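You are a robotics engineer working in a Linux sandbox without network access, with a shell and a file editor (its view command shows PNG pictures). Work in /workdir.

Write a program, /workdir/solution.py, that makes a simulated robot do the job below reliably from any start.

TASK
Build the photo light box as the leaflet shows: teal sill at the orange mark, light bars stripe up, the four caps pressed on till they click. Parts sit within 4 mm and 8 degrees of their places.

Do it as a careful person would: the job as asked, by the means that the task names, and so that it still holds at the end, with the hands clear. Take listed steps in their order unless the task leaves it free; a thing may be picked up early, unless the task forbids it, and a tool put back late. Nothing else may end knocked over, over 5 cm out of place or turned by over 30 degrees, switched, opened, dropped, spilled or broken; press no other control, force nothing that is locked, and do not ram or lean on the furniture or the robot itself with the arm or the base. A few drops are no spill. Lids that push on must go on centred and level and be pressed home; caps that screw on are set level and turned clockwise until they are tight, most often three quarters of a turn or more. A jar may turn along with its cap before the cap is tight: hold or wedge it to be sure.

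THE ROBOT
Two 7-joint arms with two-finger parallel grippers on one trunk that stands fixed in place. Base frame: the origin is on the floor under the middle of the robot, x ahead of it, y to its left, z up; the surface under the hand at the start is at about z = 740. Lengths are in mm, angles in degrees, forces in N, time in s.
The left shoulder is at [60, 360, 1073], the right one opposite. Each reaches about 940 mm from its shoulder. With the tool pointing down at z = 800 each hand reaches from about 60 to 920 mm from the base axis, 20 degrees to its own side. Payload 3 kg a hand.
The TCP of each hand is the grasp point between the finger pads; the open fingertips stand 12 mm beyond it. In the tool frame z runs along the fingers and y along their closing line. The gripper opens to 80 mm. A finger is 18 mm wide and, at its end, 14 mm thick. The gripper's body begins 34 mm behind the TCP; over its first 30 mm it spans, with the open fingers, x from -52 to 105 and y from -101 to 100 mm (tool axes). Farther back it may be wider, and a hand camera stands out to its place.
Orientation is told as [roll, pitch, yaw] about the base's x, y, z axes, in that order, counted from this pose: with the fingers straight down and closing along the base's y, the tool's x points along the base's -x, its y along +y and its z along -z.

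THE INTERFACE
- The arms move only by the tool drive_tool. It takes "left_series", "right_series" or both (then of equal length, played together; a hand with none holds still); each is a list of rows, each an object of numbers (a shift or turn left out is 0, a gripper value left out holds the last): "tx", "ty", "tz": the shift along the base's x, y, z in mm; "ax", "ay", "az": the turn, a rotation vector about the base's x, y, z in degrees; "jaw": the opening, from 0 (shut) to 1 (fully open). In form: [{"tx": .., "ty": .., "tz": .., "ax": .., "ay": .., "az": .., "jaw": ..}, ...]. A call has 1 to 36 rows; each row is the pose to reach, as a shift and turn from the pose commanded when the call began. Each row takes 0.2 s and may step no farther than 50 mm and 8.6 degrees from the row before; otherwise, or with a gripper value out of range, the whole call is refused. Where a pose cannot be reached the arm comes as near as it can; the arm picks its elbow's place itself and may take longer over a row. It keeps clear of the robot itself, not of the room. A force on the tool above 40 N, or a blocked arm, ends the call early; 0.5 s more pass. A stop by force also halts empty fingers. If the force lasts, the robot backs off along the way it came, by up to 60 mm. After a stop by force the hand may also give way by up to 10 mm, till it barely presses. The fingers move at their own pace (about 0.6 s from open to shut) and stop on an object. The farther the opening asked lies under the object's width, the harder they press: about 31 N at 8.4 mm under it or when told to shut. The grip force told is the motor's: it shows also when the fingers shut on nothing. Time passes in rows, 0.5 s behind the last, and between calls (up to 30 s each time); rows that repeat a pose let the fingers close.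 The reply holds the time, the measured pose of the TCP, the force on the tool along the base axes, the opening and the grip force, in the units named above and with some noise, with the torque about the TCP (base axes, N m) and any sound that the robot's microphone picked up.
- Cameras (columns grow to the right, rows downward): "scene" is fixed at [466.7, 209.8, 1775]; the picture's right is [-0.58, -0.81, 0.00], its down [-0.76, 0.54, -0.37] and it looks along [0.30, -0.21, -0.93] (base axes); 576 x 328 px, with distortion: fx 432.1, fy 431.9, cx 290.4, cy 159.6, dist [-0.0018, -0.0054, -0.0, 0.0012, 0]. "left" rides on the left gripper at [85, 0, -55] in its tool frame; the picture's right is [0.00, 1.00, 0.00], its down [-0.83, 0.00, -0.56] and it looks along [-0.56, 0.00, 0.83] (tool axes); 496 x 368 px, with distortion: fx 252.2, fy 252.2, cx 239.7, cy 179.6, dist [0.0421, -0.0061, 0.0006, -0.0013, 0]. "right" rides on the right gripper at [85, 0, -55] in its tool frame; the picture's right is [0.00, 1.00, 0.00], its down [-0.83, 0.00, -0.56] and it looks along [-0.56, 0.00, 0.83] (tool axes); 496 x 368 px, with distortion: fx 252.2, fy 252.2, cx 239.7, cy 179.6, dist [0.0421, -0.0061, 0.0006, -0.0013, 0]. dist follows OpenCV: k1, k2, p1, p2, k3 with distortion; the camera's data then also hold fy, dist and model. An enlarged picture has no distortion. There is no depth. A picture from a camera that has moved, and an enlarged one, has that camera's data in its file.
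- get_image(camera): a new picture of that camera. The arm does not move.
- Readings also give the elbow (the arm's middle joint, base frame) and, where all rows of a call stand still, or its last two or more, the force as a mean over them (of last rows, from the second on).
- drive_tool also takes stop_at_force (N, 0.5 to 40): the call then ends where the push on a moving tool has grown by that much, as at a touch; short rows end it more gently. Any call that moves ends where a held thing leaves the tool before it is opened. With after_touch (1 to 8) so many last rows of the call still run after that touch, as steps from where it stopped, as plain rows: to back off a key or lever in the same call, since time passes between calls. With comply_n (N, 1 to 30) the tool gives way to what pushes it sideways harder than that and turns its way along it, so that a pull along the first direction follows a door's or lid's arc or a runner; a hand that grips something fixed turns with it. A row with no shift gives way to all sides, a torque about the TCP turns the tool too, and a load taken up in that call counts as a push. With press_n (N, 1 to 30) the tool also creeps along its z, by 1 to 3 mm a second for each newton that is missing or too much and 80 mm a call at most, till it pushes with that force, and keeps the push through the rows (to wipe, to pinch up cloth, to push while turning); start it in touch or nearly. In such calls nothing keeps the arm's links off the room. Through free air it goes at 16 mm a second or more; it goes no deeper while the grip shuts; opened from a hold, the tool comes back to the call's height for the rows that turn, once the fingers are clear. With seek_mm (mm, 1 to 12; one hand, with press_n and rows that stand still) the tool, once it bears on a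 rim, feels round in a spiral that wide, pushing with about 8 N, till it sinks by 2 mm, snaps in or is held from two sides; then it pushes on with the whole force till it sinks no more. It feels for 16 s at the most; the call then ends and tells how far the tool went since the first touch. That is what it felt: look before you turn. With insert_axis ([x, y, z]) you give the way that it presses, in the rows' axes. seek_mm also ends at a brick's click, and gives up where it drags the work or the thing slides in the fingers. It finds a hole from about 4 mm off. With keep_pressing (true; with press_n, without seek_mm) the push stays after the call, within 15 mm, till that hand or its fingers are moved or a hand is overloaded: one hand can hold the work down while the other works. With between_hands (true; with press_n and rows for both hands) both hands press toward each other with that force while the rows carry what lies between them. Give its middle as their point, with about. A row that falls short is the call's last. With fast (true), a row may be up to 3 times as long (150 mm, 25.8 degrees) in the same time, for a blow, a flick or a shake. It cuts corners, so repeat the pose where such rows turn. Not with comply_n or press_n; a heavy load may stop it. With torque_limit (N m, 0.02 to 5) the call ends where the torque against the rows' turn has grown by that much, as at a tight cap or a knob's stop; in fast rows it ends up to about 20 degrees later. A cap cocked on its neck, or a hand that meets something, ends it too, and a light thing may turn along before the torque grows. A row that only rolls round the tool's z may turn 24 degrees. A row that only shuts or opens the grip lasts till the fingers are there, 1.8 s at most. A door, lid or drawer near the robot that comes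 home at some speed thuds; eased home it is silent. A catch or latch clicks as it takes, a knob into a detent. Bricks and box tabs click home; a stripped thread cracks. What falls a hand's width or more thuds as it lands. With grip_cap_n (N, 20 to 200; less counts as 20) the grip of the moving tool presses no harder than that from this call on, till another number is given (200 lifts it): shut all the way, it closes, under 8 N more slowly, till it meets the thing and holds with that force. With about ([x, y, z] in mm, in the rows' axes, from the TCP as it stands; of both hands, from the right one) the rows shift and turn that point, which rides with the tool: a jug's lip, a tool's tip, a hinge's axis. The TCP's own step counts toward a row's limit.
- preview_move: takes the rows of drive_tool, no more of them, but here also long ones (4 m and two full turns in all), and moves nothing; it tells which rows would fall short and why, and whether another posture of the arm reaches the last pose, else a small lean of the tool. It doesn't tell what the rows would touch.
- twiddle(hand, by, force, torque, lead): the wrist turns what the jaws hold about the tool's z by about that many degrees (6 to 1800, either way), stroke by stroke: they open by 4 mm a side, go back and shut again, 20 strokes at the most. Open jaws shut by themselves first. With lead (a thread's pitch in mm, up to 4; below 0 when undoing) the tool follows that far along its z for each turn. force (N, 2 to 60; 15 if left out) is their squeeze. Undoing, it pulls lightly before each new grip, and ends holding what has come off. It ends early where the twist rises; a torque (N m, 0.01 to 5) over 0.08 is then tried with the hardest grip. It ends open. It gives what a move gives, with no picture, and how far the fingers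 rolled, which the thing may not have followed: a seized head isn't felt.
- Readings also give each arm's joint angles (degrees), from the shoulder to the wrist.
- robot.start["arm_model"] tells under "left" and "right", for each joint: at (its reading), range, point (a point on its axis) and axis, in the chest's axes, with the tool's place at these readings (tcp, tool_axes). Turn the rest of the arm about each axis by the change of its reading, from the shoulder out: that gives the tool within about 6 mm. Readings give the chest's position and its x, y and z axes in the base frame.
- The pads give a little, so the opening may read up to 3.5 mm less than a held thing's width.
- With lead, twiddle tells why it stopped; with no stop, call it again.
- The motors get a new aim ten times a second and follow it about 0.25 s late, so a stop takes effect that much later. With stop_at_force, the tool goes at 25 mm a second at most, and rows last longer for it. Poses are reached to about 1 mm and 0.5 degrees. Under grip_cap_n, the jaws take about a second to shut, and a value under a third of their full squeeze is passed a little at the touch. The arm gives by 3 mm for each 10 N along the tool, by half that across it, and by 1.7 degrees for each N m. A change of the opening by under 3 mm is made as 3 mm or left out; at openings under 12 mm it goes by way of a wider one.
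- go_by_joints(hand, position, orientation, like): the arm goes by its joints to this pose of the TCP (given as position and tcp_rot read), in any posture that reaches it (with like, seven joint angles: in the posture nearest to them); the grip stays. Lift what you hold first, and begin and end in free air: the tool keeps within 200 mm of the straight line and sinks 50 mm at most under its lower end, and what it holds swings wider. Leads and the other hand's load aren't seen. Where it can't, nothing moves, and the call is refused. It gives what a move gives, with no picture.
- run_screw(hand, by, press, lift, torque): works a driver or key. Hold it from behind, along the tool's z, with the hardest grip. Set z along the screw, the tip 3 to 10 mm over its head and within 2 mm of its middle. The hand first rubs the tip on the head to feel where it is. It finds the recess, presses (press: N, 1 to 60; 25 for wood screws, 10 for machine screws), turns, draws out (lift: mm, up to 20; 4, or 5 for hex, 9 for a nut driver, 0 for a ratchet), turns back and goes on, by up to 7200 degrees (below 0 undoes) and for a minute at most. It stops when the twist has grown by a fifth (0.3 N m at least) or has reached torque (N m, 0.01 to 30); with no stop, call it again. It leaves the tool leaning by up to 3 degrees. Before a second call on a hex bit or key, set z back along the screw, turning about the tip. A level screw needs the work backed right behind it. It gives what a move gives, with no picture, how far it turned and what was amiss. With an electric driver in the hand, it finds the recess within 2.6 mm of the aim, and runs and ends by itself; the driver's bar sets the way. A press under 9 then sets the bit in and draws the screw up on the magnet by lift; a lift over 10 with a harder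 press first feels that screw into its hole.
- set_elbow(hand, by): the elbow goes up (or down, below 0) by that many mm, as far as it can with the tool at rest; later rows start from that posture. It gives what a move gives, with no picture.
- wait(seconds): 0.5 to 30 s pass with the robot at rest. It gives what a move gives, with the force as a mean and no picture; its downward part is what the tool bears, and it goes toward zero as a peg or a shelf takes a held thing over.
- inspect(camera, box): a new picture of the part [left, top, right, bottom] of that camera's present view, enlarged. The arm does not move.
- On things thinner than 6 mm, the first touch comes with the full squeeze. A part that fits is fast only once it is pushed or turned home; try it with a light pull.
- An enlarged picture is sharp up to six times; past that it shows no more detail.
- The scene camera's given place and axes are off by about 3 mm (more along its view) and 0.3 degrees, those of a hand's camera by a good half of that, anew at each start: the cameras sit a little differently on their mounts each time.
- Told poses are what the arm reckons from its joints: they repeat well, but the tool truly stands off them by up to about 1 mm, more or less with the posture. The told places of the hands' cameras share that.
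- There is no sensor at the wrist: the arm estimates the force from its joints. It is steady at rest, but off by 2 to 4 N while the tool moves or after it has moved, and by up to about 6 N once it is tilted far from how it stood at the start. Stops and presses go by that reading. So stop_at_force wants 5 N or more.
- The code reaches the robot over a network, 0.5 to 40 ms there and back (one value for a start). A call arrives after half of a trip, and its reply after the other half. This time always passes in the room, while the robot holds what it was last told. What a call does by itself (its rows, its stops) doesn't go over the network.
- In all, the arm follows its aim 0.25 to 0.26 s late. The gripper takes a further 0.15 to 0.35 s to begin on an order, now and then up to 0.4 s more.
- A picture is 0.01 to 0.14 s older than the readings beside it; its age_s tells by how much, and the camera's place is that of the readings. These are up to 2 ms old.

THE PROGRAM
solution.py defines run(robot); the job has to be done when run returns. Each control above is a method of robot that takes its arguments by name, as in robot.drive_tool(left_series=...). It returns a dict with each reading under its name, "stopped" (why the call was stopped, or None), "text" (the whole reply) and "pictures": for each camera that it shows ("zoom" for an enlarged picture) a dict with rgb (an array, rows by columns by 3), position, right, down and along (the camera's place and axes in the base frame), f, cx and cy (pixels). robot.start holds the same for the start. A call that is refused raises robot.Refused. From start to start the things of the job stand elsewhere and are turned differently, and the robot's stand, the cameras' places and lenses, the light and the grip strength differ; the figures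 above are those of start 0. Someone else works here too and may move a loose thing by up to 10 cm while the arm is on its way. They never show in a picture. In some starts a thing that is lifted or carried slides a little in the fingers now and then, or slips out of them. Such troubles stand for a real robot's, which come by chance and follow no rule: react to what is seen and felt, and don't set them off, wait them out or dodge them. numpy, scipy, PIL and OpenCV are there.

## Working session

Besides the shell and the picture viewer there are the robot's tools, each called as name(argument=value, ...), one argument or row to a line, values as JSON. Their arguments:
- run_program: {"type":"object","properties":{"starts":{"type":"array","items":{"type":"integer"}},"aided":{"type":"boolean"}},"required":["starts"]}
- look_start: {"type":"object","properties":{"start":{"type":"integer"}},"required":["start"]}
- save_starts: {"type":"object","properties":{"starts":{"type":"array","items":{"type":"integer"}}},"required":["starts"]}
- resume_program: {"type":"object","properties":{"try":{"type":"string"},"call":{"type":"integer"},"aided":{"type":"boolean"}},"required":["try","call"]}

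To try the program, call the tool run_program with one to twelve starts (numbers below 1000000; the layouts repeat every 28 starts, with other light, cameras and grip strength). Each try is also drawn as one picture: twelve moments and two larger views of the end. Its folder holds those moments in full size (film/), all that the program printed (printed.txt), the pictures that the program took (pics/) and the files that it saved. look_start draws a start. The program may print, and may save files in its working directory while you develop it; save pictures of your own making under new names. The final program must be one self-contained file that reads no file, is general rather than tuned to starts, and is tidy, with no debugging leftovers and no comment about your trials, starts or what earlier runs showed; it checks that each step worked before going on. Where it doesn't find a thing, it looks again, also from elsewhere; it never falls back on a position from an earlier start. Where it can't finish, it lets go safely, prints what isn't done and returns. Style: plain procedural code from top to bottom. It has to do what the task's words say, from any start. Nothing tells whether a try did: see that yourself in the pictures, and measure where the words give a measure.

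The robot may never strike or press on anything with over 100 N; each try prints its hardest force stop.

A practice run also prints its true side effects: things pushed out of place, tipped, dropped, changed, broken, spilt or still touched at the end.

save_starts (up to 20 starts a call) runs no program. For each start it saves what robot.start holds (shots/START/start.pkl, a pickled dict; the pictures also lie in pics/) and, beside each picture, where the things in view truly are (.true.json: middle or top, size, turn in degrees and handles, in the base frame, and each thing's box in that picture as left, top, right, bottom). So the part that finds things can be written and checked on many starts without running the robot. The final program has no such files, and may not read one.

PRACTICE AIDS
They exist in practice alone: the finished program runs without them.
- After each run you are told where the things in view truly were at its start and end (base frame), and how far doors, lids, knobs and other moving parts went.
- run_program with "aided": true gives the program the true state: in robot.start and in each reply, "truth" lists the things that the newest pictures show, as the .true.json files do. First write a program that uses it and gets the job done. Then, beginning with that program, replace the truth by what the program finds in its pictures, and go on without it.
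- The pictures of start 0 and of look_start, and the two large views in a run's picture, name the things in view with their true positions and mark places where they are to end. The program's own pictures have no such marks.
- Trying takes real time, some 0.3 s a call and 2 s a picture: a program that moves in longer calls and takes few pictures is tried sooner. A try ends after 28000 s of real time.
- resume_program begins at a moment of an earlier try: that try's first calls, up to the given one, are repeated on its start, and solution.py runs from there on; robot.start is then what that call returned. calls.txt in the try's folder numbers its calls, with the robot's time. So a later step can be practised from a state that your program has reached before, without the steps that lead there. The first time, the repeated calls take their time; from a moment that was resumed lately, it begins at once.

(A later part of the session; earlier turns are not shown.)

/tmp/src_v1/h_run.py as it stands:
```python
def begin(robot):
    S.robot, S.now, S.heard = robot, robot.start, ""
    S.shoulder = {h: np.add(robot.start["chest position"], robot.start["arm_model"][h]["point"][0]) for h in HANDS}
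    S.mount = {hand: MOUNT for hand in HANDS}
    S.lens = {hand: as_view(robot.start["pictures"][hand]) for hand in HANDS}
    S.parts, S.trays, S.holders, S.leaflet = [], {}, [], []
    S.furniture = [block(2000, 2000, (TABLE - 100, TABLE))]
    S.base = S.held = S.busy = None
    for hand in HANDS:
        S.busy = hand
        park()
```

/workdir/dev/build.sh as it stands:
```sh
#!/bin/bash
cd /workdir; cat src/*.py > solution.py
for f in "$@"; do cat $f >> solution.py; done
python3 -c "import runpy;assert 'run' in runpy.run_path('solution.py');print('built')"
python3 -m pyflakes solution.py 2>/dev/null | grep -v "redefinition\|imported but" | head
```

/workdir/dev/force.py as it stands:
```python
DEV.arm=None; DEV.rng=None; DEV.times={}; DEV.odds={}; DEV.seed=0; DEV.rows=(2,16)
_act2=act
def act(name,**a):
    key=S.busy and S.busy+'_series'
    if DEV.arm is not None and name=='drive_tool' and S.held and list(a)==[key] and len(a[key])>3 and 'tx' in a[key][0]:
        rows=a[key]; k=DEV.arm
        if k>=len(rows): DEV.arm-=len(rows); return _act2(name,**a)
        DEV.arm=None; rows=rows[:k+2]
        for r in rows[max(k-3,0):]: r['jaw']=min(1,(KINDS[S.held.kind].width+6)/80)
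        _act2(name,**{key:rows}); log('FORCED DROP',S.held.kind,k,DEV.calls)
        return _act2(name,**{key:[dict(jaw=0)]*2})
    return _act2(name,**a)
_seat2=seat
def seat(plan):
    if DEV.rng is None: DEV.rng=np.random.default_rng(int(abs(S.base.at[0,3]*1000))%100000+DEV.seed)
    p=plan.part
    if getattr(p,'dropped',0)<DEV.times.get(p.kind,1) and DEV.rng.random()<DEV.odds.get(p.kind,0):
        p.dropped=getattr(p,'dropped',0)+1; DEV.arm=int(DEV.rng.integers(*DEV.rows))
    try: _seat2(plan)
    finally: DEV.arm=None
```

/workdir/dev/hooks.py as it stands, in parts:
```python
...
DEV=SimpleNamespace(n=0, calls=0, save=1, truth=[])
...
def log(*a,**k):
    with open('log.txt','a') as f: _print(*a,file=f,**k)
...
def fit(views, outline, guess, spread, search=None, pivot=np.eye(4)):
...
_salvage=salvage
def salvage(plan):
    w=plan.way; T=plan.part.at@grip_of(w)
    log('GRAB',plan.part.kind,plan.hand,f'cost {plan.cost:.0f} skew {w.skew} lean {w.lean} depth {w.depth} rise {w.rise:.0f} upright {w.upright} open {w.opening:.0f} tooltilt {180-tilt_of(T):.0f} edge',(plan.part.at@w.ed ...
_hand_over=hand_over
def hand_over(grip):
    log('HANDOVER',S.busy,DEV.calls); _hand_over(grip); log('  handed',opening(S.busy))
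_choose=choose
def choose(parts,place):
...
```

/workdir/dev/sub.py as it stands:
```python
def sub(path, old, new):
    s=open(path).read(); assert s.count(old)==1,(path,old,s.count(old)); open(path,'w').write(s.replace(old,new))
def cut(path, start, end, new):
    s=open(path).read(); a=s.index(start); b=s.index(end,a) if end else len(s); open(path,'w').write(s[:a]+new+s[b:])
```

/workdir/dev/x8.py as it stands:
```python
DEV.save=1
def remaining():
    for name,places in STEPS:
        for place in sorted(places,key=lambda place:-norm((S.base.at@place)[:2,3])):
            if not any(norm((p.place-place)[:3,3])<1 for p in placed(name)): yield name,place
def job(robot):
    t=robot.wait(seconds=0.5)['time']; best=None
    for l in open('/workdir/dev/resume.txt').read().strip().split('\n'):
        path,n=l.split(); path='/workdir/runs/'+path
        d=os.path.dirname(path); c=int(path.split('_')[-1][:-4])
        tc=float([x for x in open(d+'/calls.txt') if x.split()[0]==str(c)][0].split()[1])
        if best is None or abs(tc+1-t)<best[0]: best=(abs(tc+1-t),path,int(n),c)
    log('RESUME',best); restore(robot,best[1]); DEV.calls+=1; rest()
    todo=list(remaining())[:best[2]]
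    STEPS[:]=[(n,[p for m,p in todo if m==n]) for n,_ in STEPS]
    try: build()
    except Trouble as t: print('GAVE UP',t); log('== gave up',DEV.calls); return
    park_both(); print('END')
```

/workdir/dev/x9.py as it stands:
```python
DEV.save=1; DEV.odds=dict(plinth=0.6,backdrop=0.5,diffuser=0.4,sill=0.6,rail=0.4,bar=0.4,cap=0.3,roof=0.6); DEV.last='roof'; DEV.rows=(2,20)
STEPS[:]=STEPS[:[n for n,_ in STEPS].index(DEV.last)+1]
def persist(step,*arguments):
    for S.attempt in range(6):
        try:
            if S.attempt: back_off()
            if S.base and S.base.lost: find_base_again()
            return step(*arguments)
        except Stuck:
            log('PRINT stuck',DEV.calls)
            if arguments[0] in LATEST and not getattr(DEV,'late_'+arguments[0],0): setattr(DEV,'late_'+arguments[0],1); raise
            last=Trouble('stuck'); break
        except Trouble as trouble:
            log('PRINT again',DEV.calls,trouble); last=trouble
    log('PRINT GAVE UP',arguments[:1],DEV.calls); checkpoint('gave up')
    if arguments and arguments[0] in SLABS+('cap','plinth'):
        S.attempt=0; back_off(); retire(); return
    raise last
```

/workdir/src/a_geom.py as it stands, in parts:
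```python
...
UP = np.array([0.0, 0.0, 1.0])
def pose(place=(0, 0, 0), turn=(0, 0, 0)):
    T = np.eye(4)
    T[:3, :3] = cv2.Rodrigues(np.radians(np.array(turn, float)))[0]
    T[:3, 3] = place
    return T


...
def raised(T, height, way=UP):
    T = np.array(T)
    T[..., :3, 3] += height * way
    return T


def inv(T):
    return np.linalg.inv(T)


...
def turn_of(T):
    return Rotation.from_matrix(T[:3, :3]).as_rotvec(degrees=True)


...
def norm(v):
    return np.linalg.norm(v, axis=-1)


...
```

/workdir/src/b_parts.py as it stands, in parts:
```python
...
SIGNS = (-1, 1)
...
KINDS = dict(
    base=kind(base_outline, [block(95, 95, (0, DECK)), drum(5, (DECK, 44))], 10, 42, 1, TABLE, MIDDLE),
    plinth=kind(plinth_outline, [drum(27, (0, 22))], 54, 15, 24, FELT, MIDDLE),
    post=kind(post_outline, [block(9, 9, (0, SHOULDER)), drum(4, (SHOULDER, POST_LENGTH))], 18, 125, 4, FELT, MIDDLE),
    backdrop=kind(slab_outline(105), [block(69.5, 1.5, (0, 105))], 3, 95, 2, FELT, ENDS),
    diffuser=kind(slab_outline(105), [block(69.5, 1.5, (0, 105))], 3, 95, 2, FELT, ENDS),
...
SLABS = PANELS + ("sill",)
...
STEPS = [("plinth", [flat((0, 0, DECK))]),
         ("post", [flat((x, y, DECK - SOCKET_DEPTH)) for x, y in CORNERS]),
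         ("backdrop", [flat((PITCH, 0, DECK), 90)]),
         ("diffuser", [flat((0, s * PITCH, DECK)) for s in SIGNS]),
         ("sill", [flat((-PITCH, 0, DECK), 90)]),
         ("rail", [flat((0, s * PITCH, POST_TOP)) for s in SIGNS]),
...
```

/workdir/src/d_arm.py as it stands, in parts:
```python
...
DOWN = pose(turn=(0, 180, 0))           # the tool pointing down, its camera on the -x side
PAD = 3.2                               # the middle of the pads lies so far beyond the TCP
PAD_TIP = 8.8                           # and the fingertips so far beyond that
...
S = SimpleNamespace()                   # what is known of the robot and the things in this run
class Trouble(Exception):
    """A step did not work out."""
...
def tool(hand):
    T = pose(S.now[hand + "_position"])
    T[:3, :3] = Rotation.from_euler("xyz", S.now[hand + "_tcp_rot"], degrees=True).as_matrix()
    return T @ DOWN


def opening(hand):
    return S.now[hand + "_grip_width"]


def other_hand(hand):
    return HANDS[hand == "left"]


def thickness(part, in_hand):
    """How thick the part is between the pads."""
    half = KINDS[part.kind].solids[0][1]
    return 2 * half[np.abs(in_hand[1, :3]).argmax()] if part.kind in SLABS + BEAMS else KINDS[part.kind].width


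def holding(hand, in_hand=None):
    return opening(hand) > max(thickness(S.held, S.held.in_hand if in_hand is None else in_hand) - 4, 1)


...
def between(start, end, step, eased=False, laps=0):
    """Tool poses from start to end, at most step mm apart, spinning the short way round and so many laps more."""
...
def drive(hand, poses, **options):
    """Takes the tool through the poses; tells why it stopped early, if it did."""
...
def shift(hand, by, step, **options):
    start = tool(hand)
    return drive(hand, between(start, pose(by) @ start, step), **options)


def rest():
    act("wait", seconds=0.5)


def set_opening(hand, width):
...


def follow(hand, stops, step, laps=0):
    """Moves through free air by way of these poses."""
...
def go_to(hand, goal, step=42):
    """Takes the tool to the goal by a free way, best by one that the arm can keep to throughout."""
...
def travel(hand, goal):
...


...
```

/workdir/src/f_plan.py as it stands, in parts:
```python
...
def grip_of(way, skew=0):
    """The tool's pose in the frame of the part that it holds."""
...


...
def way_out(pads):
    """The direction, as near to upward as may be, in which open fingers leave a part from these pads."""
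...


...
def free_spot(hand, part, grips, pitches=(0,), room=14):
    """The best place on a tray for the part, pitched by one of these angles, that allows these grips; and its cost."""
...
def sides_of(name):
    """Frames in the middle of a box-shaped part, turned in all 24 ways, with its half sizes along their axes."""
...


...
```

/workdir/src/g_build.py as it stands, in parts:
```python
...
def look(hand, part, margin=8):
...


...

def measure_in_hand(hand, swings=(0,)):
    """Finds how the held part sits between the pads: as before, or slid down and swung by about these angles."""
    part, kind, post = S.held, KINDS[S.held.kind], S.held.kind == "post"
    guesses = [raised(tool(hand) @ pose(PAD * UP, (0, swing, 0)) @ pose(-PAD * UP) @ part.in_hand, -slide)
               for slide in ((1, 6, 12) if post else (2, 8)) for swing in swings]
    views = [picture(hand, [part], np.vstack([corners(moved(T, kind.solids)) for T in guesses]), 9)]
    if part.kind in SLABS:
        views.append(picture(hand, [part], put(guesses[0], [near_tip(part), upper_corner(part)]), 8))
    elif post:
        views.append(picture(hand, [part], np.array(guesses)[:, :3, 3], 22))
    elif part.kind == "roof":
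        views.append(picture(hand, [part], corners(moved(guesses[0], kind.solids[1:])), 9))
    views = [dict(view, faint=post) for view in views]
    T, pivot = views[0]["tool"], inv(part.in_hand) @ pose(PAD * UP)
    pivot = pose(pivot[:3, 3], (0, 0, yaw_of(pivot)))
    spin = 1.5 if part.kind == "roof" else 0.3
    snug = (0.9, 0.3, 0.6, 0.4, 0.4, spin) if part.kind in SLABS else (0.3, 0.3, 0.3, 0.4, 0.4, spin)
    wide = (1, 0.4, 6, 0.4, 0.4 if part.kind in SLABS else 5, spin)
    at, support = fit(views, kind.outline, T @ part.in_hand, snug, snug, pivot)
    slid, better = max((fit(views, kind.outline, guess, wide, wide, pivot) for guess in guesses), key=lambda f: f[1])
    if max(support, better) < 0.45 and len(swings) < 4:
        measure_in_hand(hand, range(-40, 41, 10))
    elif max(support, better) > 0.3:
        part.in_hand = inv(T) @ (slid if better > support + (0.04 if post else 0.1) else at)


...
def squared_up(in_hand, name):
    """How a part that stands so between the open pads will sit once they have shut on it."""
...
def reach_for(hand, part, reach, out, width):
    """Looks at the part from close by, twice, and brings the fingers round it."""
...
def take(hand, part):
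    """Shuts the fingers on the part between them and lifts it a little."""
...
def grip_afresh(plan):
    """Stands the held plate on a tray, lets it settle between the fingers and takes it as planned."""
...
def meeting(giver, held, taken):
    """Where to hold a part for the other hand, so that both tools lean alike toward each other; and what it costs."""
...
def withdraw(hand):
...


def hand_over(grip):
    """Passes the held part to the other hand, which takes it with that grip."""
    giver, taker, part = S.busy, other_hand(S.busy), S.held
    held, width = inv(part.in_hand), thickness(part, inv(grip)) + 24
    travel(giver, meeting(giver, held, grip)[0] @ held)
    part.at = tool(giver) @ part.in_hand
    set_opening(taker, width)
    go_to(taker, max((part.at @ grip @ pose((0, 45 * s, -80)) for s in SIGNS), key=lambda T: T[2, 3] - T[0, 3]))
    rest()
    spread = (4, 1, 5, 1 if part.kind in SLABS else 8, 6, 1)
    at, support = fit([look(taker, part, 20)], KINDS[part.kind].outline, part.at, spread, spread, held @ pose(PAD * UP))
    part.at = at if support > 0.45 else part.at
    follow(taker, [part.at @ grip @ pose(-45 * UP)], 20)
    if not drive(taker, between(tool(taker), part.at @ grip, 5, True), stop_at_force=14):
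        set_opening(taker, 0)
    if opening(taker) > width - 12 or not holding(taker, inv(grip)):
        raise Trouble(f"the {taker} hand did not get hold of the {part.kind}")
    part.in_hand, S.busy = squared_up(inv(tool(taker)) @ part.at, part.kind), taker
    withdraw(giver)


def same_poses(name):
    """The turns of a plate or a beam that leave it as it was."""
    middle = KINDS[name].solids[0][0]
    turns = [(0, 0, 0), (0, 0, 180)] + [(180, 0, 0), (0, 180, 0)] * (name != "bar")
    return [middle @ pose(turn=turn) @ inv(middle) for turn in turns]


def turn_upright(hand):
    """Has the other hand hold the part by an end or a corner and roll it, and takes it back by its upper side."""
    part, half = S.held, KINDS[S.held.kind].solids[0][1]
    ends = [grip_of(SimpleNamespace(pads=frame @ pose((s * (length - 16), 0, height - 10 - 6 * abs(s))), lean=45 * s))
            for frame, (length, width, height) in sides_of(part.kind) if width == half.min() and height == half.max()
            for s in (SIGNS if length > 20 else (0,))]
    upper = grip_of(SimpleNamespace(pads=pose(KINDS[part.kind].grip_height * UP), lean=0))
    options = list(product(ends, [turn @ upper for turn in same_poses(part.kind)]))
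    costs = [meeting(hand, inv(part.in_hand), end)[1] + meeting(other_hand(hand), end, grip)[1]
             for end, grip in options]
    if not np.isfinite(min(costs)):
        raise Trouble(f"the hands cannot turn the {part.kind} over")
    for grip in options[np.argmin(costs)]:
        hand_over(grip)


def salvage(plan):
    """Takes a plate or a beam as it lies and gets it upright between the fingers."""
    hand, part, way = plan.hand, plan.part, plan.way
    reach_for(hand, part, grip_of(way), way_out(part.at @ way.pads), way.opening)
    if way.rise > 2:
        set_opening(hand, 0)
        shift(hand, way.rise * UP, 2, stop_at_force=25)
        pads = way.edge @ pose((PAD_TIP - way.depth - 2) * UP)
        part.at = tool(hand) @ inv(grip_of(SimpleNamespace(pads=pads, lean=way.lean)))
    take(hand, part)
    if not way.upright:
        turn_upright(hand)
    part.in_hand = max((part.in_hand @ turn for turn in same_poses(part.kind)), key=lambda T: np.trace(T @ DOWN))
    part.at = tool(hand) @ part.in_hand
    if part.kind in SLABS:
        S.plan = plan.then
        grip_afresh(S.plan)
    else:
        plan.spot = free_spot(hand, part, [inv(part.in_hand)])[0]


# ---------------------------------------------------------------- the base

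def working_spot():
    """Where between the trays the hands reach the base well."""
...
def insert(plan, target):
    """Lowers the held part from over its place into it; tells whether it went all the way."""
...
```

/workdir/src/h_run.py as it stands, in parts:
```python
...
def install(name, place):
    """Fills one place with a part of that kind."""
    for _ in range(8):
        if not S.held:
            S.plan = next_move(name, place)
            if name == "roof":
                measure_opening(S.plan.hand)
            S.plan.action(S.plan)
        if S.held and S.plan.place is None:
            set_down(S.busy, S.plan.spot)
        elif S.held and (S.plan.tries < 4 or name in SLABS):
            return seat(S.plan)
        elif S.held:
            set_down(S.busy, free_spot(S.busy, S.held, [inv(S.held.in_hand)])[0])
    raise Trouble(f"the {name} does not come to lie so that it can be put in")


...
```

View /tmp/a.png

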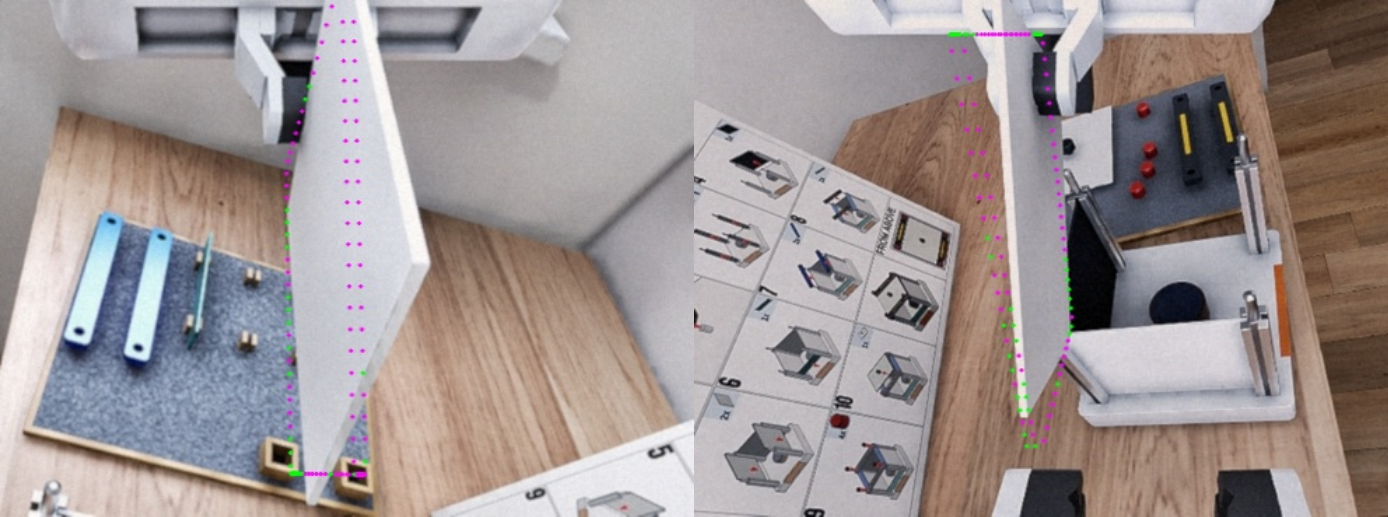

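```bash
cd /workdir && python3 - <<'E'
import sys; sys.path.insert(0,'dev')
from sub import *
cut('src/g_build.py','def hand_over(grip):','def same_poses','''def hand_over(grips):
    """Passes the held part to the other hand, which takes it with the best of these grips."""
    giver, taker, part, held = S.busy, other_hand(S.busy), S.held, inv(S.held.in_hand)
    grip = min(grips, key=lambda grip: meeting(giver, held, grip)[1])
    at, cost = meeting(giver, held, grip)
    if not np.isfinite(cost):
        raise Trouble(f"the hands cannot turn the {part.kind} over")
    travel(giver, at @ held)
    part.at, width = tool(giver) @ part.in_hand, thickness(part, inv(grip)) + 24
    set_opening(taker, width)
    go_to(taker, max((part.at @ grip @ pose((0, 45 * s, -80)) for s in SIGNS), key=lambda T: T[2, 3] - T[0, 3]))
    rest()
    views, spread = [look(taker, part, 40)], (8, 1, 8, 1 if part.kind in SLABS else 8, 6, 1)
    at, support = max((fit(views, KINDS[part.kind].outline, swung(giver, swing), spread, spread, held @ pose(PAD * UP))
                       for swing in range(-40, 41, 10)), key=lambda f: f[1])
    if support > 0.45:
        part.at, part.in_hand = at, inv(tool(giver)) @ at
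    if norm(turn_of(part.in_hand @ held)) > 12:
        raise Trouble(f"the {part.kind} has swung in the fingers")
    follow(taker, [part.at @ grip @ pose(-45 * UP)], 20)
    if not drive(taker, between(tool(taker), part.at @ grip, 5, True), stop_at_force=14):
        set_opening(taker, 0)
    if opening(taker) > width - 12 or not holding(taker, inv(grip)):
        raise Trouble(f"the {taker} hand did not get hold of the {part.kind}")
    part.in_hand, S.busy = squared_up(inv(tool(taker)) @ part.at, part.kind), taker
    withdraw(giver)


''')
cut('src/g_build.py','def turn_upright(hand):','# ---------------------------------------------------------------- the base','''def turn_upright(hand):
    """Has the other hand hold the part by an end or a corner and roll it, and takes it back by its upper side."""
    part, half = S.held, KINDS[S.held.kind].solids[0][1]
    ends = [grip_of(SimpleNamespace(pads=frame @ pose((s * (length - 16), 0, height - 10 - 6 * abs(s))), lean=45 * s))
            for frame, (length, width, height) in sides_of(part.kind) if width == half.min() and height == half.max()
            for s in (SIGNS if length > 20 else (0,))]
    uppers = [turn @ pose(KINDS[part.kind].grip_height * UP) @ DOWN @ pose(-PAD * UP) for turn in same_poses(part.kind)]
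    if S.busy == hand:
        hand_over([min(ends, key=lambda end: meeting(hand, inv(part.in_hand), end)[1] + min(
            meeting(other_hand(hand), end, grip)[1] for grip in uppers))])
    hand_over(uppers)


def salvage(plan):
    """Takes a plate or a beam as it lies."""
    hand, part, way = plan.hand, plan.part, plan.way
    reach_for(hand, part, grip_of(way), way_out(part.at @ way.pads), way.opening)
    if way.rise > 2:
        set_opening(hand, 0)
        shift(hand, way.rise * UP, 2, stop_at_force=25)
        pads = way.edge @ pose((PAD_TIP - way.depth - 2) * UP)
        part.at = tool(hand) @ inv(grip_of(SimpleNamespace(pads=pads, lean=way.lean)))
    take(hand, part)


def stand_up(plan):
    """Gets a salvaged part upright between the fingers; a plate is then taken afresh, a beam is to be put down."""
    hand, part = plan.hand, plan.part
    if not plan.way.upright:
        turn_upright(hand)
    plan.way.upright = True
    part.in_hand = max((part.in_hand @ turn for turn in same_poses(part.kind)), key=lambda T: np.trace(T @ DOWN))
    part.at = tool(hand) @ part.in_hand
    if part.kind in SLABS:
        grip_afresh(plan.then)
        S.plan = plan.then
    else:
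        plan.spot = free_spot(hand, part, [inv(part.in_hand)])[0]


''')
sub('src/g_build.py','''def measure_in_hand(hand, swings=(0,)):
''','''def swung(hand, angle):
    """Where the held part is if it has swung by that angle between the pads."""
    return tool(hand) @ pose(PAD * UP, (0, angle, 0)) @ pose(-PAD * UP) @ S.held.in_hand


def measure_in_hand(hand, swings=(0,)):
''')
sub('src/g_build.py','''    guesses = [raised(tool(hand) @ pose(PAD * UP, (0, swing, 0)) @ pose(-PAD * UP) @ part.in_hand, -slide)
               for slide in ((1, 6, 12) if post else (2, 8)) for swing in swings]
''','''    guesses = [raised(swung(hand, swing), -slide) for slide in ((1, 6, 12) if post else (2, 8)) for swing in swings]
''')
sub('src/h_run.py','''            S.plan.action(S.plan)
''','''            S.plan.action(S.plan)
        if S.held and S.plan.action is salvage:
            stand_up(S.plan)
''')
sub('dev/hooks.py','''; _salvage(plan); log('SALVAGED',DEV.calls)
''','''; _salvage(plan)
_stand_up=stand_up
def stand_up(plan):
    _stand_up(plan); log('SALVAGED',DEV.calls)
''')
E
sed -i 's/^DEV.save=1$/DEV.save=2/' dev/x8.py; echo "048_start206/state_490.pkl 2" > dev/resume.txt; dev/build.sh dev/hooks.py dev/x8.py
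```

```text
built
```

resume_program(
  try="048_start206",
  call=490,
  aided=true,
)

```text
start 206: the program ran to its end; ended at 805 s after 160 calls; force stops 0; side effects: none; picture: runs/049_start206/film.png
truly, at the start (base frame, mm): light box base middle [690.0, 19.0, 762.0], turned -94.0 degrees; show plinth middle [563.0, 235.0, 758.0], turned 74.0 degrees; grooved post middle [844.0, 193.0, 827.0], turned -96.0 degrees; grooved post middle [838.0, -160.0, 827.0], turned -87.0 degrees; grooved post middle [774.0, 201.0, 827.0], turned -96.0 degrees; grooved post middle [768.0, -163.0, 827.0], turned -87.0 degrees; backdrop panel middle [864.0, 359.0, 800.0], turned -96.0 degrees; diffuser panel middle [809.0, 365.0, 800.0], turned -96.0 degrees; diffuser panel middle [754.0, 371.0, 800.0], turned -96.0 degrees; front sill middle [702.0, 376.0, 762.0], turned -96.0 degrees; side rail middle [652.0, 361.0, 760.0], turned -96.0 degrees; light bar middle [636.0, -282.0, 761.0], turned -87.0 degrees; side rail middle [601.0, 366.0, 760.0], turned -96.0 degrees; light bar middle [584.0, -285.0, 761.0], turned -87.0 degrees; diffuser roof middle [803.0, -319.0, 761.0], turned -87.0 degrees; corner cap middle [703.0, -211.0, 755.0], turned -22.0 degrees
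truly, at the end (base frame, mm): light box base middle [650.0, 1.0, 762.0], turned -94.0 degrees; show plinth middle [649.0, 1.0, 783.0], turned 38.0 degrees; grooved post middle [580.0, 82.0, 825.0], turned -94.0 degrees; grooved post middle [569.0, -68.0, 825.0], turned -94.0 degrees; grooved post middle [730.0, 71.0, 825.0], turned -94.0 degrees; grooved post middle [719.0, -79.0, 825.0], turned -94.0 degrees; backdrop panel middle [645.0, 119.0, 766.0], turned 86.0 degrees; diffuser panel middle [808.0, 365.0, 800.0], turned -96.0 degrees; diffuser panel middle [644.0, -74.0, 824.0], turned 176.0 degrees; front sill middle [575.0, 8.0, 786.0], turned 86.0 degrees; side rail middle [653.0, 361.0, 760.0], turned -96.0 degrees; light bar middle [636.0, -282.0, 761.0], turned -87.0 degrees; side rail middle [601.0, 366.0, 760.0], turned -96.0 degrees; light bar middle [584.0, -285.0, 761.0], turned -87.0 degrees; diffuser roof middle [803.0, -319.0, 761.0], turned -87.0 degrees; corner cap middle [703.0, -211.0, 755.0], turned -22.0 degrees
499 Trying again: the diffuser is not where it was.
650 END
```

```bash
cd /workdir && grep -v "^  fit" runs/049_start206/log.txt | cut -c1-200; head -3 runs/048_start206/calls.txt; sed -n '246,252p' runs/048_start206/calls.txt; head -1 runs/049_start206/truth.txt | tr ';' '\n' | grep panel; for c in 266 303 343 397 411 444 490; do grep "^$c " runs/048_start206/calls.txt runs/049_start206/calls.txt; done
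```

```text
RESUME (1.8000000000000682, '/workdir/runs/048_start206/state_490.pkl', 2, 490)
GRAB diffuser left cost 26 skew -65 lean 0 depth 12 rise 119 upright False open 44 tooltilt 34 edge [652.62 126.04 766.17] call 492
PRINT Trying again: the diffuser is not where it was.
== checkpoint lost diffuser call 501 t 627.7
FOUND diffuser [754.24 371.4  800.9 ] tilt 4 27s ('err', array([0.24, 0.4 , 0.9 ]), 4)
== checkpoint found diffuser call 565 t 682.1
PLAN diffuser left 0.2 0 [ 0.  0. 95.] 0 0
   lowered [-69.32  -0.89 110.02  69.68  -0.55 110.21] [-0.8, 0.5, 1.7]
   lowered [-69.61  -0.7   91.34  69.39  -0.36  91.29] [0.4, 0.0, 0.1]
  STOP 604 stopped in row 35 (left hand): the force on the tool changed by as much as was asked
   lowered [-69.67   0.03   1.31  69.33   0.37   0.53] [-0.9, 0.3, 2.2]
== checkpoint diffuser call 608 t 742.9
PLAN sill left 16.4 10 [-30.   0.  23.] 0 30
   lowered [-68.98  -0.19 110.1   70.02  -0.35 110.09] [-0.2, 1.2, 0.3]
   lowered [-69.39  -0.02  90.7   69.61  -0.18  90.69] [-1.1, -0.1, 2.1]
   lowered [-69.2    0.09  29.6   69.8   -0.06  29.59] [-0.7, -0.2, 2.4]
== checkpoint sill call 646 t 797.8
PRINT END
1 0.0 s preview_move
2 2.0 s drive_tool
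3 2.0 s preview_move
246 281.9 s drive_tool
247 282.9 s wait
248 282.9 s inspect
249 283.9 s wait
250 285.0 s wait
251 287.2 s drive_tool
252 287.2 s preview_move
 backdrop panel [645.0, 119.0, 766.0] 86.0 90
 diffuser panel [809.0, 365.0, 800.0] -96.0 4
 diffuser panel [754.0, 371.0, 800.0] -96.0 4
runs/048_start206/calls.txt:266 305.6 s drive_tool
runs/049_start206/calls.txt:266 312.2 s drive_tool
runs/048_start206/calls.txt:303 342.2 s inspect
runs/049_start206/calls.txt:303 347.9 s inspect
runs/048_start206/calls.txt:343 389.6 s inspect
runs/049_start206/calls.txt:343 395.7 s inspect
runs/048_start206/calls.txt:397 484.4 s inspect
runs/049_start206/calls.txt:397 482.3 s inspect
runs/048_start206/calls.txt:411 510.3 s drive_tool
runs/049_start206/calls.txt:411 507.8 s drive_tool
runs/048_start206/calls.txt:444 540.9 s inspect
runs/049_start206/calls.txt:444 539.6 s inspect
runs/048_start206/calls.txt:490 601.6 s inspect
runs/049_start206/calls.txt:490 599.8 s inspect
```

```bash
cd /workdir && for d in runs/*/; do if grep -q "HANDOVER" $d/log.txt 2>/dev/null; then echo "== $d $(grep -c 'slipped' $d/log.txt) slips, $(grep -c FORCED $d/log.txt) forced; resume: $(grep -c RESUME $d/log.txt)"; grep -E "checkpoint found|GRAB|HANDOVER|handed|SALVAGED" $d/log.txt | grep -B2 -A4 HANDOVER | cut -c1-130 | head -14; fi; done 2>/dev/null | tail -90
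```

```text
== runs/028_start57/ 4 slips, 4 forced; resume: 0
== checkpoint found diffuser call 373 t 502.7
GRAB diffuser left cost 31 skew 65 lean 0 depth 7 rise 126 upright False open 29 tooltilt 25 edge [753.11 337.75 764.67] call 373
HANDOVER left 384
  handed 2.6
HANDOVER right 395
  handed 2.4
== checkpoint found diffuser call 454 t 669.3
GRAB diffuser left cost 13 skew 65 lean -20 depth 17 rise 80 upright True open 50 tooltilt 21 edge [839.65 271.72 781.42] call 454
== checkpoint found diffuser call 489 t 717.3
== runs/028_start59/ 6 slips, 6 forced; resume: 0
== checkpoint found diffuser call 371 t 519.0
GRAB diffuser left cost 32 skew 65 lean 0 depth 7 rise 127 upright False open 29 tooltilt 25 edge [794.04 301.77 764.23] call 371
HANDOVER left 382
  handed 2.6
HANDOVER right 393
  handed 2.4
SALVAGED 415
GRAB diffuser left cost 33 skew -65 lean 0 depth 7 rise 119 upright False open 29 tooltilt 27 edge [611.79  76.55 764.24] call 436
== checkpoint found diffuser call 477 t 732.5
== runs/036_start125/ 2 slips, 0 forced; resume: 0
== checkpoint found bar call 649 t 1111.7
GRAB bar right cost 21 skew 0 lean 0 depth 12 rise 0 upright False open 33 tooltilt 2 edge [ 608.79 -384.44  761.52] call 681
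HANDOVER right 692
  handed 10.0
HANDOVER left 705
  handed 21.5
SALVAGED 718
== checkpoint found bar call 756 t 1351.2
== runs/037_start143/ 5 slips, 4 forced; resume: 0
== checkpoint found rail call 660 t 989.3
GRAB rail left cost 17 skew 0 lean 0 depth 17 rise 0 upright False open 19 tooltilt 4 edge [620.45 217.07 777.39] call 660
HANDOVER left 670
  handed 7.8
HANDOVER right 682
  handed 21.3
SALVAGED 693
== checkpoint found rail call 725 t 1116.3
== checkpoint found rail call 778 t 1209.9
== runs/037_start144/ 4 slips, 4 forced; resume: 0
== checkpoint found diffuser call 367 t 526.1
GRAB diffuser right cost 28 skew 60 lean 0 depth 17 rise 123 upright False open 47 tooltilt 37 edge [582.92  52.16 769.33] call 36
HANDOVER right 382
  handed 2.6
HANDOVER left 395
  handed 2.3
SALVAGED 416
== checkpoint found sill call 483 t 754.8
GRAB sill left cost 26 skew -45 lean 0 depth 12 rise 9 upright True open 28 tooltilt 2 edge [660.16 114.79 767.01] call 483
== runs/048_start206/ 2 slips, 0 forced; resume: 1
== checkpoint found diffuser call 444 t 540.8
GRAB diffuser left cost 26 skew -65 lean 0 depth 12 rise 119 upright False open 44 tooltilt 34 edge [652.62 126.04 766.17] call 49
HANDOVER left 502
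  handed 2.6
HANDOVER right 517
```

```bash
cd /workdir && cat > dev/x12.py <<'E'
_turn_upright=turn_upright
def turn_upright(hand):
    if not getattr(DEV,'bent',0):
        DEV.bent=1; S.held.in_hand=inv(tool(hand))@swung(hand,20); log('INJECTED swing')
    _turn_upright(hand)
E
printf "037_start144/state_367.pkl 1\n037_start143/state_660.pkl 1\n028_start59/state_371.pkl 1\n" > dev/resume.txt; dev/build.sh dev/hooks.py dev/x8.py dev/x12.py
```

```text
built
```

resume_program(
  try="037_start144",
  call=367,
  aided=true,
)

```text
start 144: the program ran to its end; ended at 725 s after 107 calls; force stops 0; side effects: none; picture: runs/050_start144/film.png
truly, at the start (base frame, mm): light box base middle [709.0, -96.0, 762.0], turned -89.0 degrees; show plinth middle [569.0, 108.0, 757.0], turned -92.0 degrees; grooved post middle [856.0, 73.0, 827.0], turned -94.0 degrees; grooved post middle [855.0, -248.0, 827.0], turned -90.0 degrees; grooved post middle [786.0, 77.0, 827.0], turned -94.0 degrees; grooved post middle [785.0, -248.0, 827.0], turned -90.0 degrees; backdrop panel middle [869.0, 239.0, 800.0], turned -94.0 degrees; diffuser panel middle [815.0, 243.0, 800.0], turned -94.0 degrees; diffuser panel middle [760.0, 247.0, 800.0], turned -94.0 degrees; front sill middle [708.0, 250.0, 762.0], turned -94.0 degrees; side rail middle [658.0, 232.0, 760.0], turned -94.0 degrees; light bar middle [647.0, -360.0, 761.0], turned -90.0 degrees; side rail middle [606.0, 236.0, 760.0], turned -94.0 degrees; light bar middle [595.0, -360.0, 761.0], turned -90.0 degrees; diffuser roof middle [812.0, -405.0, 761.0], turned -90.0 degrees; corner cap middle [753.0, -284.0, 755.0], turned -142.0 degrees
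truly, at the end (base frame, mm): light box base middle [656.0, -60.0, 762.0], turned -89.0 degrees; show plinth middle [656.0, -59.0, 783.0], turned -93.0 degrees; grooved post middle [579.0, 13.0, 825.0], turned -88.0 degrees; grooved post middle [729.0, 17.0, 825.0], turned -89.0 degrees; grooved post middle [583.0, -137.0, 825.0], turned -178.0 degrees; grooved post middle [733.0, -133.0, 825.0], turned -89.0 degrees; backdrop panel middle [731.0, -59.0, 824.0], turned -89.0 degrees; diffuser panel middle [659.0, -135.0, 824.0], turned 2.0 degrees; diffuser panel middle [655.0, 15.0, 824.0], turned -179.0 degrees; front sill middle [711.0, 250.0, 762.0], turned -94.0 degrees; side rail middle [661.0, 232.0, 760.0], turned -94.0 degrees; light bar middle [647.0, -360.0, 761.0], turned -90.0 degrees; side rail middle [609.0, 236.0, 760.0], turned -94.0 degrees; light bar middle [595.0, -360.0, 761.0], turned -90.0 degrees; diffuser roof middle [812.0, -405.0, 761.0], turned -90.0 degrees; corner cap middle [753.0, -284.0, 755.0], turned -142.0 degrees
389 Trying again: the diffuser has swung in the fingers.
474 END
```

resume_program(
  try="037_start143",
  call=660,
  aided=true,
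)

```text
start 143: the program ran to its end; ended at 1189 s after 131 calls; force stops 0; side effects: none; picture: runs/051_start143/film.png
truly, at the start (base frame, mm): light box base middle [700.0, -91.0, 762.0], turned -99.0 degrees; show plinth middle [722.0, 94.0, 759.0], turned -90.0 degrees; grooved post middle [872.0, 82.0, 827.0], turned -90.0 degrees; grooved post middle [832.0, -260.0, 827.0], turned -84.0 degrees; grooved post middle [802.0, 82.0, 827.0], turned -90.0 degrees; grooved post middle [762.0, -267.0, 827.0], turned -84.0 degrees; backdrop panel middle [874.0, 249.0, 800.0], turned -90.0 degrees; diffuser panel middle [819.0, 249.0, 800.0], turned -90.0 degrees; diffuser panel middle [764.0, 249.0, 800.0], turned -90.0 degrees; front sill middle [711.0, 249.0, 762.0], turned -90.0 degrees; side rail middle [663.0, 227.0, 760.0], turned -90.0 degrees; light bar middle [637.0, -393.0, 761.0], turned -84.0 degrees; side rail middle [611.0, 227.0, 760.0], turned -90.0 degrees; light bar middle [585.0, -399.0, 761.0], turned -84.0 degrees; diffuser roof middle [806.0, -421.0, 761.0], turned -84.0 degrees; corner cap middle [753.0, -303.0, 755.0], turned 2.0 degrees
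truly, at the end (base frame, mm): light box base middle [635.0, -66.0, 762.0], turned -101.0 degrees; show plinth middle [635.0, -67.0, 783.0], turned -145.0 degrees; grooved post middle [547.0, -125.0, 825.0], turned -101.0 degrees; grooved post middle [694.0, -154.0, 825.0], turned -101.0 degrees; grooved post middle [576.0, 22.0, 825.0], turned -101.0 degrees; grooved post middle [723.0, -7.0, 825.0], turned -101.0 degrees; backdrop panel middle [709.0, -80.0, 824.0], turned -101.0 degrees; diffuser panel middle [621.0, -140.0, 824.0], turned -11.0 degrees; diffuser panel middle [650.0, 7.0, 824.0], turned -11.0 degrees; front sill middle [562.0, -51.0, 786.0], turned -101.0 degrees; side rail middle [666.0, 47.0, 750.0], turned -8.0 degrees; light bar middle [637.0, -393.0, 761.0], turned -84.0 degrees; side rail middle [650.0, 7.0, 882.0], turned -11.0 degrees; light bar middle [585.0, -399.0, 761.0], turned -84.0 degrees; diffuser roof middle [806.0, -421.0, 761.0], turned -84.0 degrees; corner cap middle [753.0, -303.0, 755.0], turned 2.0 degrees
680 Trying again: the rail has swung in the fingers.
791 END
```

```bash
cd /workdir && for r in 050_start144 051_start143; do grep -E "hand_over|HAND|handed|PRINT|INJ|SALV|FOUND|GRAB" runs/$r/log.txt | cut -c1-170; done; python3 - <<'E'
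import cv2,numpy as np,re
ims=[]
for r in ('050_start144','051_start143'):
    L=[l.split() for l in open(f'runs/{r}/log.txt') if 'hand_over' in l]
    for k in range(0,len(L),9):
        b=max(L[k:k+9],key=lambda l:float(l[3])); ims.append(cv2.imread(f'runs/{r}/fit{int(b[0][3:]):03d}.jpg')); ims[-1]=cv2.resize(ims[-1],(496,368))
while len(ims)%3: ims.append(ims[0]*0)
cv2.imwrite('/tmp/a.png',np.vstack([np.hstack(ims[i:i+3]) for i in range(0,len(ims),3)]))
E
```

```text
GRAB diffuser left cost 29 skew 65 lean 0 depth 17 rise 129 upright False open 55 tooltilt 32 edge [582.92  52.16 769.33] call 369
INJECTED swing
HANDOVER left 381
  fit4 hand_over sup 0.51 at [ 650.37   52.43 1069.24] d [ 1.56  0.54 -1.98] [ 1.04  3.59 -0.5 ]
  fit5 hand_over sup 0.76 at [ 656.73   44.66 1052.25] d [0.67 0.37 2.67] [-0.27  2.82  0.09]
  fit6 hand_over sup 0.53 at [ 662.39   39.76 1040.12] d [-0.57  0.13  7.53] [-1.53 -1.39 -0.16]
  fit7 hand_over sup 0.45 at [ 662.77   39.66 1037.59] d [-8.21  0.21  1.17] [-1.29 -5.4  -0.14]
  fit8 hand_over sup 0.46 at [ 668.65   44.1  1017.88] d [-6.89  0.64  0.33] [-0.67 -5.02 -0.52]
  fit9 hand_over sup 0.35 at [675.93  70.06 979.49] d [ 6.84 -0.61  1.88] [0.59 3.15 0.14]
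  fit10 hand_over sup 0.40 at [679.96  79.23 964.65] d [ 4.17 -0.48  4.42] [0.79 2.98 0.3 ]
  fit11 hand_over sup 0.41 at [679.92  77.79 962.97] d [-0.7  -0.82  4.26] [ 0.69 -5.1   0.6 ]
  fit12 hand_over sup 0.38 at [686.17 115.93 949.04] d [ 6.45 -0.42 -1.04] [ 0.15  4.84 -0.21]
PRINT Trying again: the diffuser has swung in the fingers.
HANDOVER left 394
  fit13 hand_over sup 0.35 at [672.31 246.01 991.91] d [-7.95  0.44 -5.29] [-0.75 -6.73 -0.41]
  fit14 hand_over sup 0.34 at [681.58 191.25 971.03] d [ 4.17 -0.38  7.13] [-0.11  5.31  0.5 ]
  fit15 hand_over sup 0.38 at [681.9  179.43 973.64] d [ 4.54 -0.16  0.27] [1.75 4.13 0.22]
  fit16 hand_over sup 0.69 at [682.23 152.08 968.31] d [1.54 0.59 5.39] [1.4  7.1  0.11]
  fit17 hand_over sup 0.86 at [680.82 150.07 970.68] d [1.09 0.7  1.03] [0.43 0.31 0.36]
  fit18 hand_over sup 0.58 at [680.33 145.01 970.41] d [0.24 0.6  2.25] [-0.32 -7.51  0.33]
  fit19 hand_over sup 0.46 at [674.41 124.24 987.44] d [ 7.43  0.36 -7.61] [ 0.89 -0.57 -0.81]
  fit20 hand_over sup 0.31 at [675.77  97.82 982.72] d [-6.69  0.24  4.24] [ 0.66 -2.51 -0.78]
  fit21 hand_over sup 0.15 at [671.68  88.66 992.78] d [-6.18  0.71 -0.96] [ 0.13 -3.49 -0.83]
  handed 2.6
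HANDOVER right 408
  fit22 hand_over sup 0.34 at [ 639.71  155.38 1095.94] d [ 8.7   0.98 -8.16] [-0.95  2.    0.55]
  fit23 hand_over sup 0.31 at [ 646.28  164.3  1075.95] d [ 4.83  0.56 -7.32] [-0.81  7.45  0.64]
  fit24 hand_over sup 0.37 at [ 650.1   169.35 1063.4 ] d [ 1.88  0.45 -4.28] [-0.73  7.02  0.18]
  fit25 hand_over sup 0.84 at [ 654.16  172.95 1051.97] d [-4.37 -0.75 -1.53] [-1.12  7.14  0.65]
  fit26 hand_over sup 0.82 at [ 657.78  174.13 1042.82] d [-1.01 -0.18  1.05] [-0.2   0.31  0.02]
  fit27 hand_over sup 0.69 at [ 657.55  176.44 1041.41] d [-5.    0.71  1.97] [ 0.13 -7.51 -0.56]
  fit28 hand_over sup 0.55 at [ 668.14  168.25 1014.93] d [-5.73 -0.98  2.6 ] [ 0.41 -1.34  0.31]
  fit29 hand_over sup 0.47 at [ 671.91  163.29 1002.82] d [-2.1  -1.38  5.36] [ 0.54 -6.76 -0.52]
  fit30 hand_over sup 0.46 at [674.75 156.93 988.17] d [-8.88 -0.37  6.54] [ 0.09 -5.6   0.12]
  handed 2.3
SALVAGED 437
PRINT END
GRAB rail left cost 16 skew 0 lean 0 depth 17 rise 0 upright False open 19 tooltilt 4 edge [620.45 217.07 777.39] call 662
INJECTED swing
HANDOVER left 673
  fit4 hand_over sup 0.34 at [ 634.34  151.33 1034.42] d [ 8.92 -0.31  3.77] [ 5.83 -3.11 -0.08]
  fit5 hand_over sup 0.31 at [ 633.82  155.86 1037.4 ] d [ 3.38 -0.79 -6.76] [ 0.46  3.64 -0.17]
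  fit6 hand_over sup 0.80 at [ 634.92  149.01 1036.12] d [ 3.25 -0.43 -1.87] [-0.66  0.38 -0.43]
  fit7 hand_over sup 0.78 at [ 635.21  149.3  1035.57] d [ 4.19 -0.34 -1.31] [-0.98 -9.6  -0.48]
  fit8 hand_over sup 0.44 at [ 640.31  138.05 1021.42] d [ 8.32 -0.03  9.07] [-6.23 -0.82  0.62]
  fit9 hand_over sup 0.45 at [ 639.38  139.56 1022.28] d [ 6.5  -0.61  6.98] [-5.13 -6.93  0.01]
  fit10 hand_over sup 0.35 at [ 639.35  145.75 1022.37] d [ 8.91 -1.02 -1.29] [-5.69 -3.49 -0.68]
  fit11 hand_over sup 0.43 at [ 642.02  137.78 1013.64] d [ 3.92 -1.41  6.2 ] [-6.59  0.21 -1.16]
  fit12 hand_over sup 0.41 at [ 641.17  131.24 1017.31] d [-5.36  0.21  2.58] [-1.44 -3.71  0.08]
PRINT Trying again: the rail has swung in the fingers.
HANDOVER left 685
  fit13 hand_over sup 0.30 at [ 635.27  156.95 1033.7 ] d [ 0.31 -0.37 -6.6 ] [ 3.93  5.86 -0.66]
  fit14 hand_over sup 0.37 at [ 637.1   151.64 1024.95] d [ 8.5  -0.59 -2.64] [3.75 5.62 0.85]
  fit15 hand_over sup 0.42 at [ 638.09  147.32 1023.64] d [ 8.49 -0.14  1.54] [0.78 0.21 0.69]
  fit16 hand_over sup 0.42 at [ 636.01  143.45 1030.72] d [-0.   -0.27  0.83] [ 4.17 -5.87  0.14]
  fit17 hand_over sup 0.76 at [ 638.25  139.21 1025.92] d [1.26 0.53 1.16] [0.82 0.87 0.1 ]
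  fit18 hand_over sup 0.69 at [ 637.4   134.79 1029.45] d [-4.6   0.63  0.72] [ 1.21 -8.33 -0.25]
  fit19 hand_over sup 0.39 at [ 639.89  126.33 1017.21] d [-6.07 -0.63  8.17] [-2.46 -0.85 -0.58]
  fit20 hand_over sup 0.39 at [ 639.9   142.9  1020.34] d [ 7.96  0.02 -4.77] [-9.54 -0.05 -0.5 ]
  fit21 hand_over sup 0.38 at [ 641.69  136.63 1012.93] d [ 3.26 -0.45  1.72] [-9.01 -1.41 -0.86]
  handed 7.8
HANDOVER right 700
  fit22 hand_over sup 0.24 at [ 684.14  133.34 1062.25] d [-2.95  0.18 -7.45] [-9.45 -3.82 -0.04]
  fit23 hand_over sup 0.28 at [ 664.48  126.78 1024.49] d [ 6.87 -0.07 -8.71] [ 9.85  5.39 -0.12]
  fit24 hand_over sup 0.32 at [ 657.03  135.7  1021.88] d [ 8.13  0.03 -5.24] [5.39 2.82 0.05]
  fit25 hand_over sup 0.82 at [ 642.67  141.58 1020.43] d [ 1.58 -0.46 -4.49] [ 0.52  8.96 -0.06]
  fit26 hand_over sup 0.83 at [ 642.29  142.67 1020.51] d [ 2.41 -0.23 -3.55] [ 0.02 -0.86  0.29]
  fit27 hand_over sup 0.59 at [ 635.12  145.76 1029.24] d [ 3.59 -0.14 -8.1 ] [-6.98 -7.39  0.14]
  fit28 hand_over sup 0.34 at [ 602.14  138.75 1003.02] d [8.82 0.12 8.9 ] [ 5.11  5.69 -0.06]
  fit29 hand_over sup 0.38 at [ 603.04  135.7  1022.32] d [ 3.91  0.46 -6.94] [-2.6  -0.45  0.11]
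  fit30 hand_over sup 0.34 at [ 603.52  126.49 1017.03] d [ 3.44  0.26 -7.63] [ 4.81 -7.32  0.02]
  handed 21.6
SALVAGED 714
FOUND rail [701.38 142.56 751.87] tilt 4 32s ('err', array([ 0.38,  0.56, -0.13]), 0)
PRINT END
```

View /tmp/a.png

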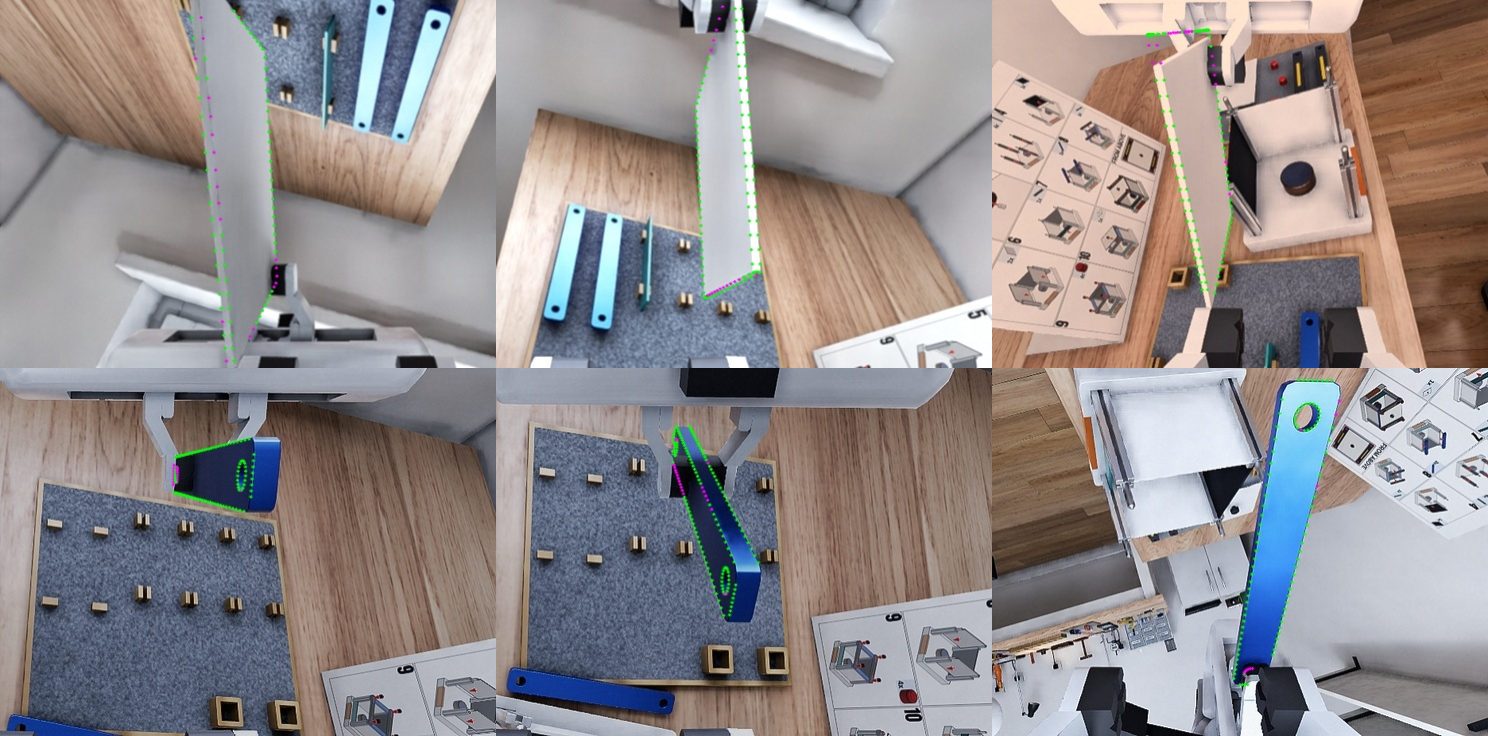

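```bash
cd /workdir && python3 - <<'E'
import sys; sys.path.insert(0,'dev')
from sub import *
sub('src/g_build.py','''    at, support = max((fit(views, KINDS[part.kind].outline, swung(giver, swing), spread, spread, held @ pose(PAD * UP))
                       for swing in range(-40, 41, 10)), key=lambda f: f[1])
''','''    fits = [fit(views, KINDS[part.kind].outline, swung(giver, swing), spread, spread, held @ pose(PAD * UP))
            for swing in range(-40, 41, 10)]
    at, support = max(fits, key=lambda f: f[1] - norm(turn_of(inv(part.at) @ f[0])) / 200)
''')
E
sed -i 's/^DEV.save=2$/DEV.save=1/' dev/x8.py
cat > dev/x13.py <<'E'
DEV.odds=dict(backdrop=1,diffuser=0.7); DEV.rows=(3,8); STEPS[:]=[s for s in STEPS if s[0] in ('post','backdrop','diffuser')]
E
dev/build.sh dev/hooks.py dev/force.py dev/x9.py dev/x13.py
```

```text
built
```

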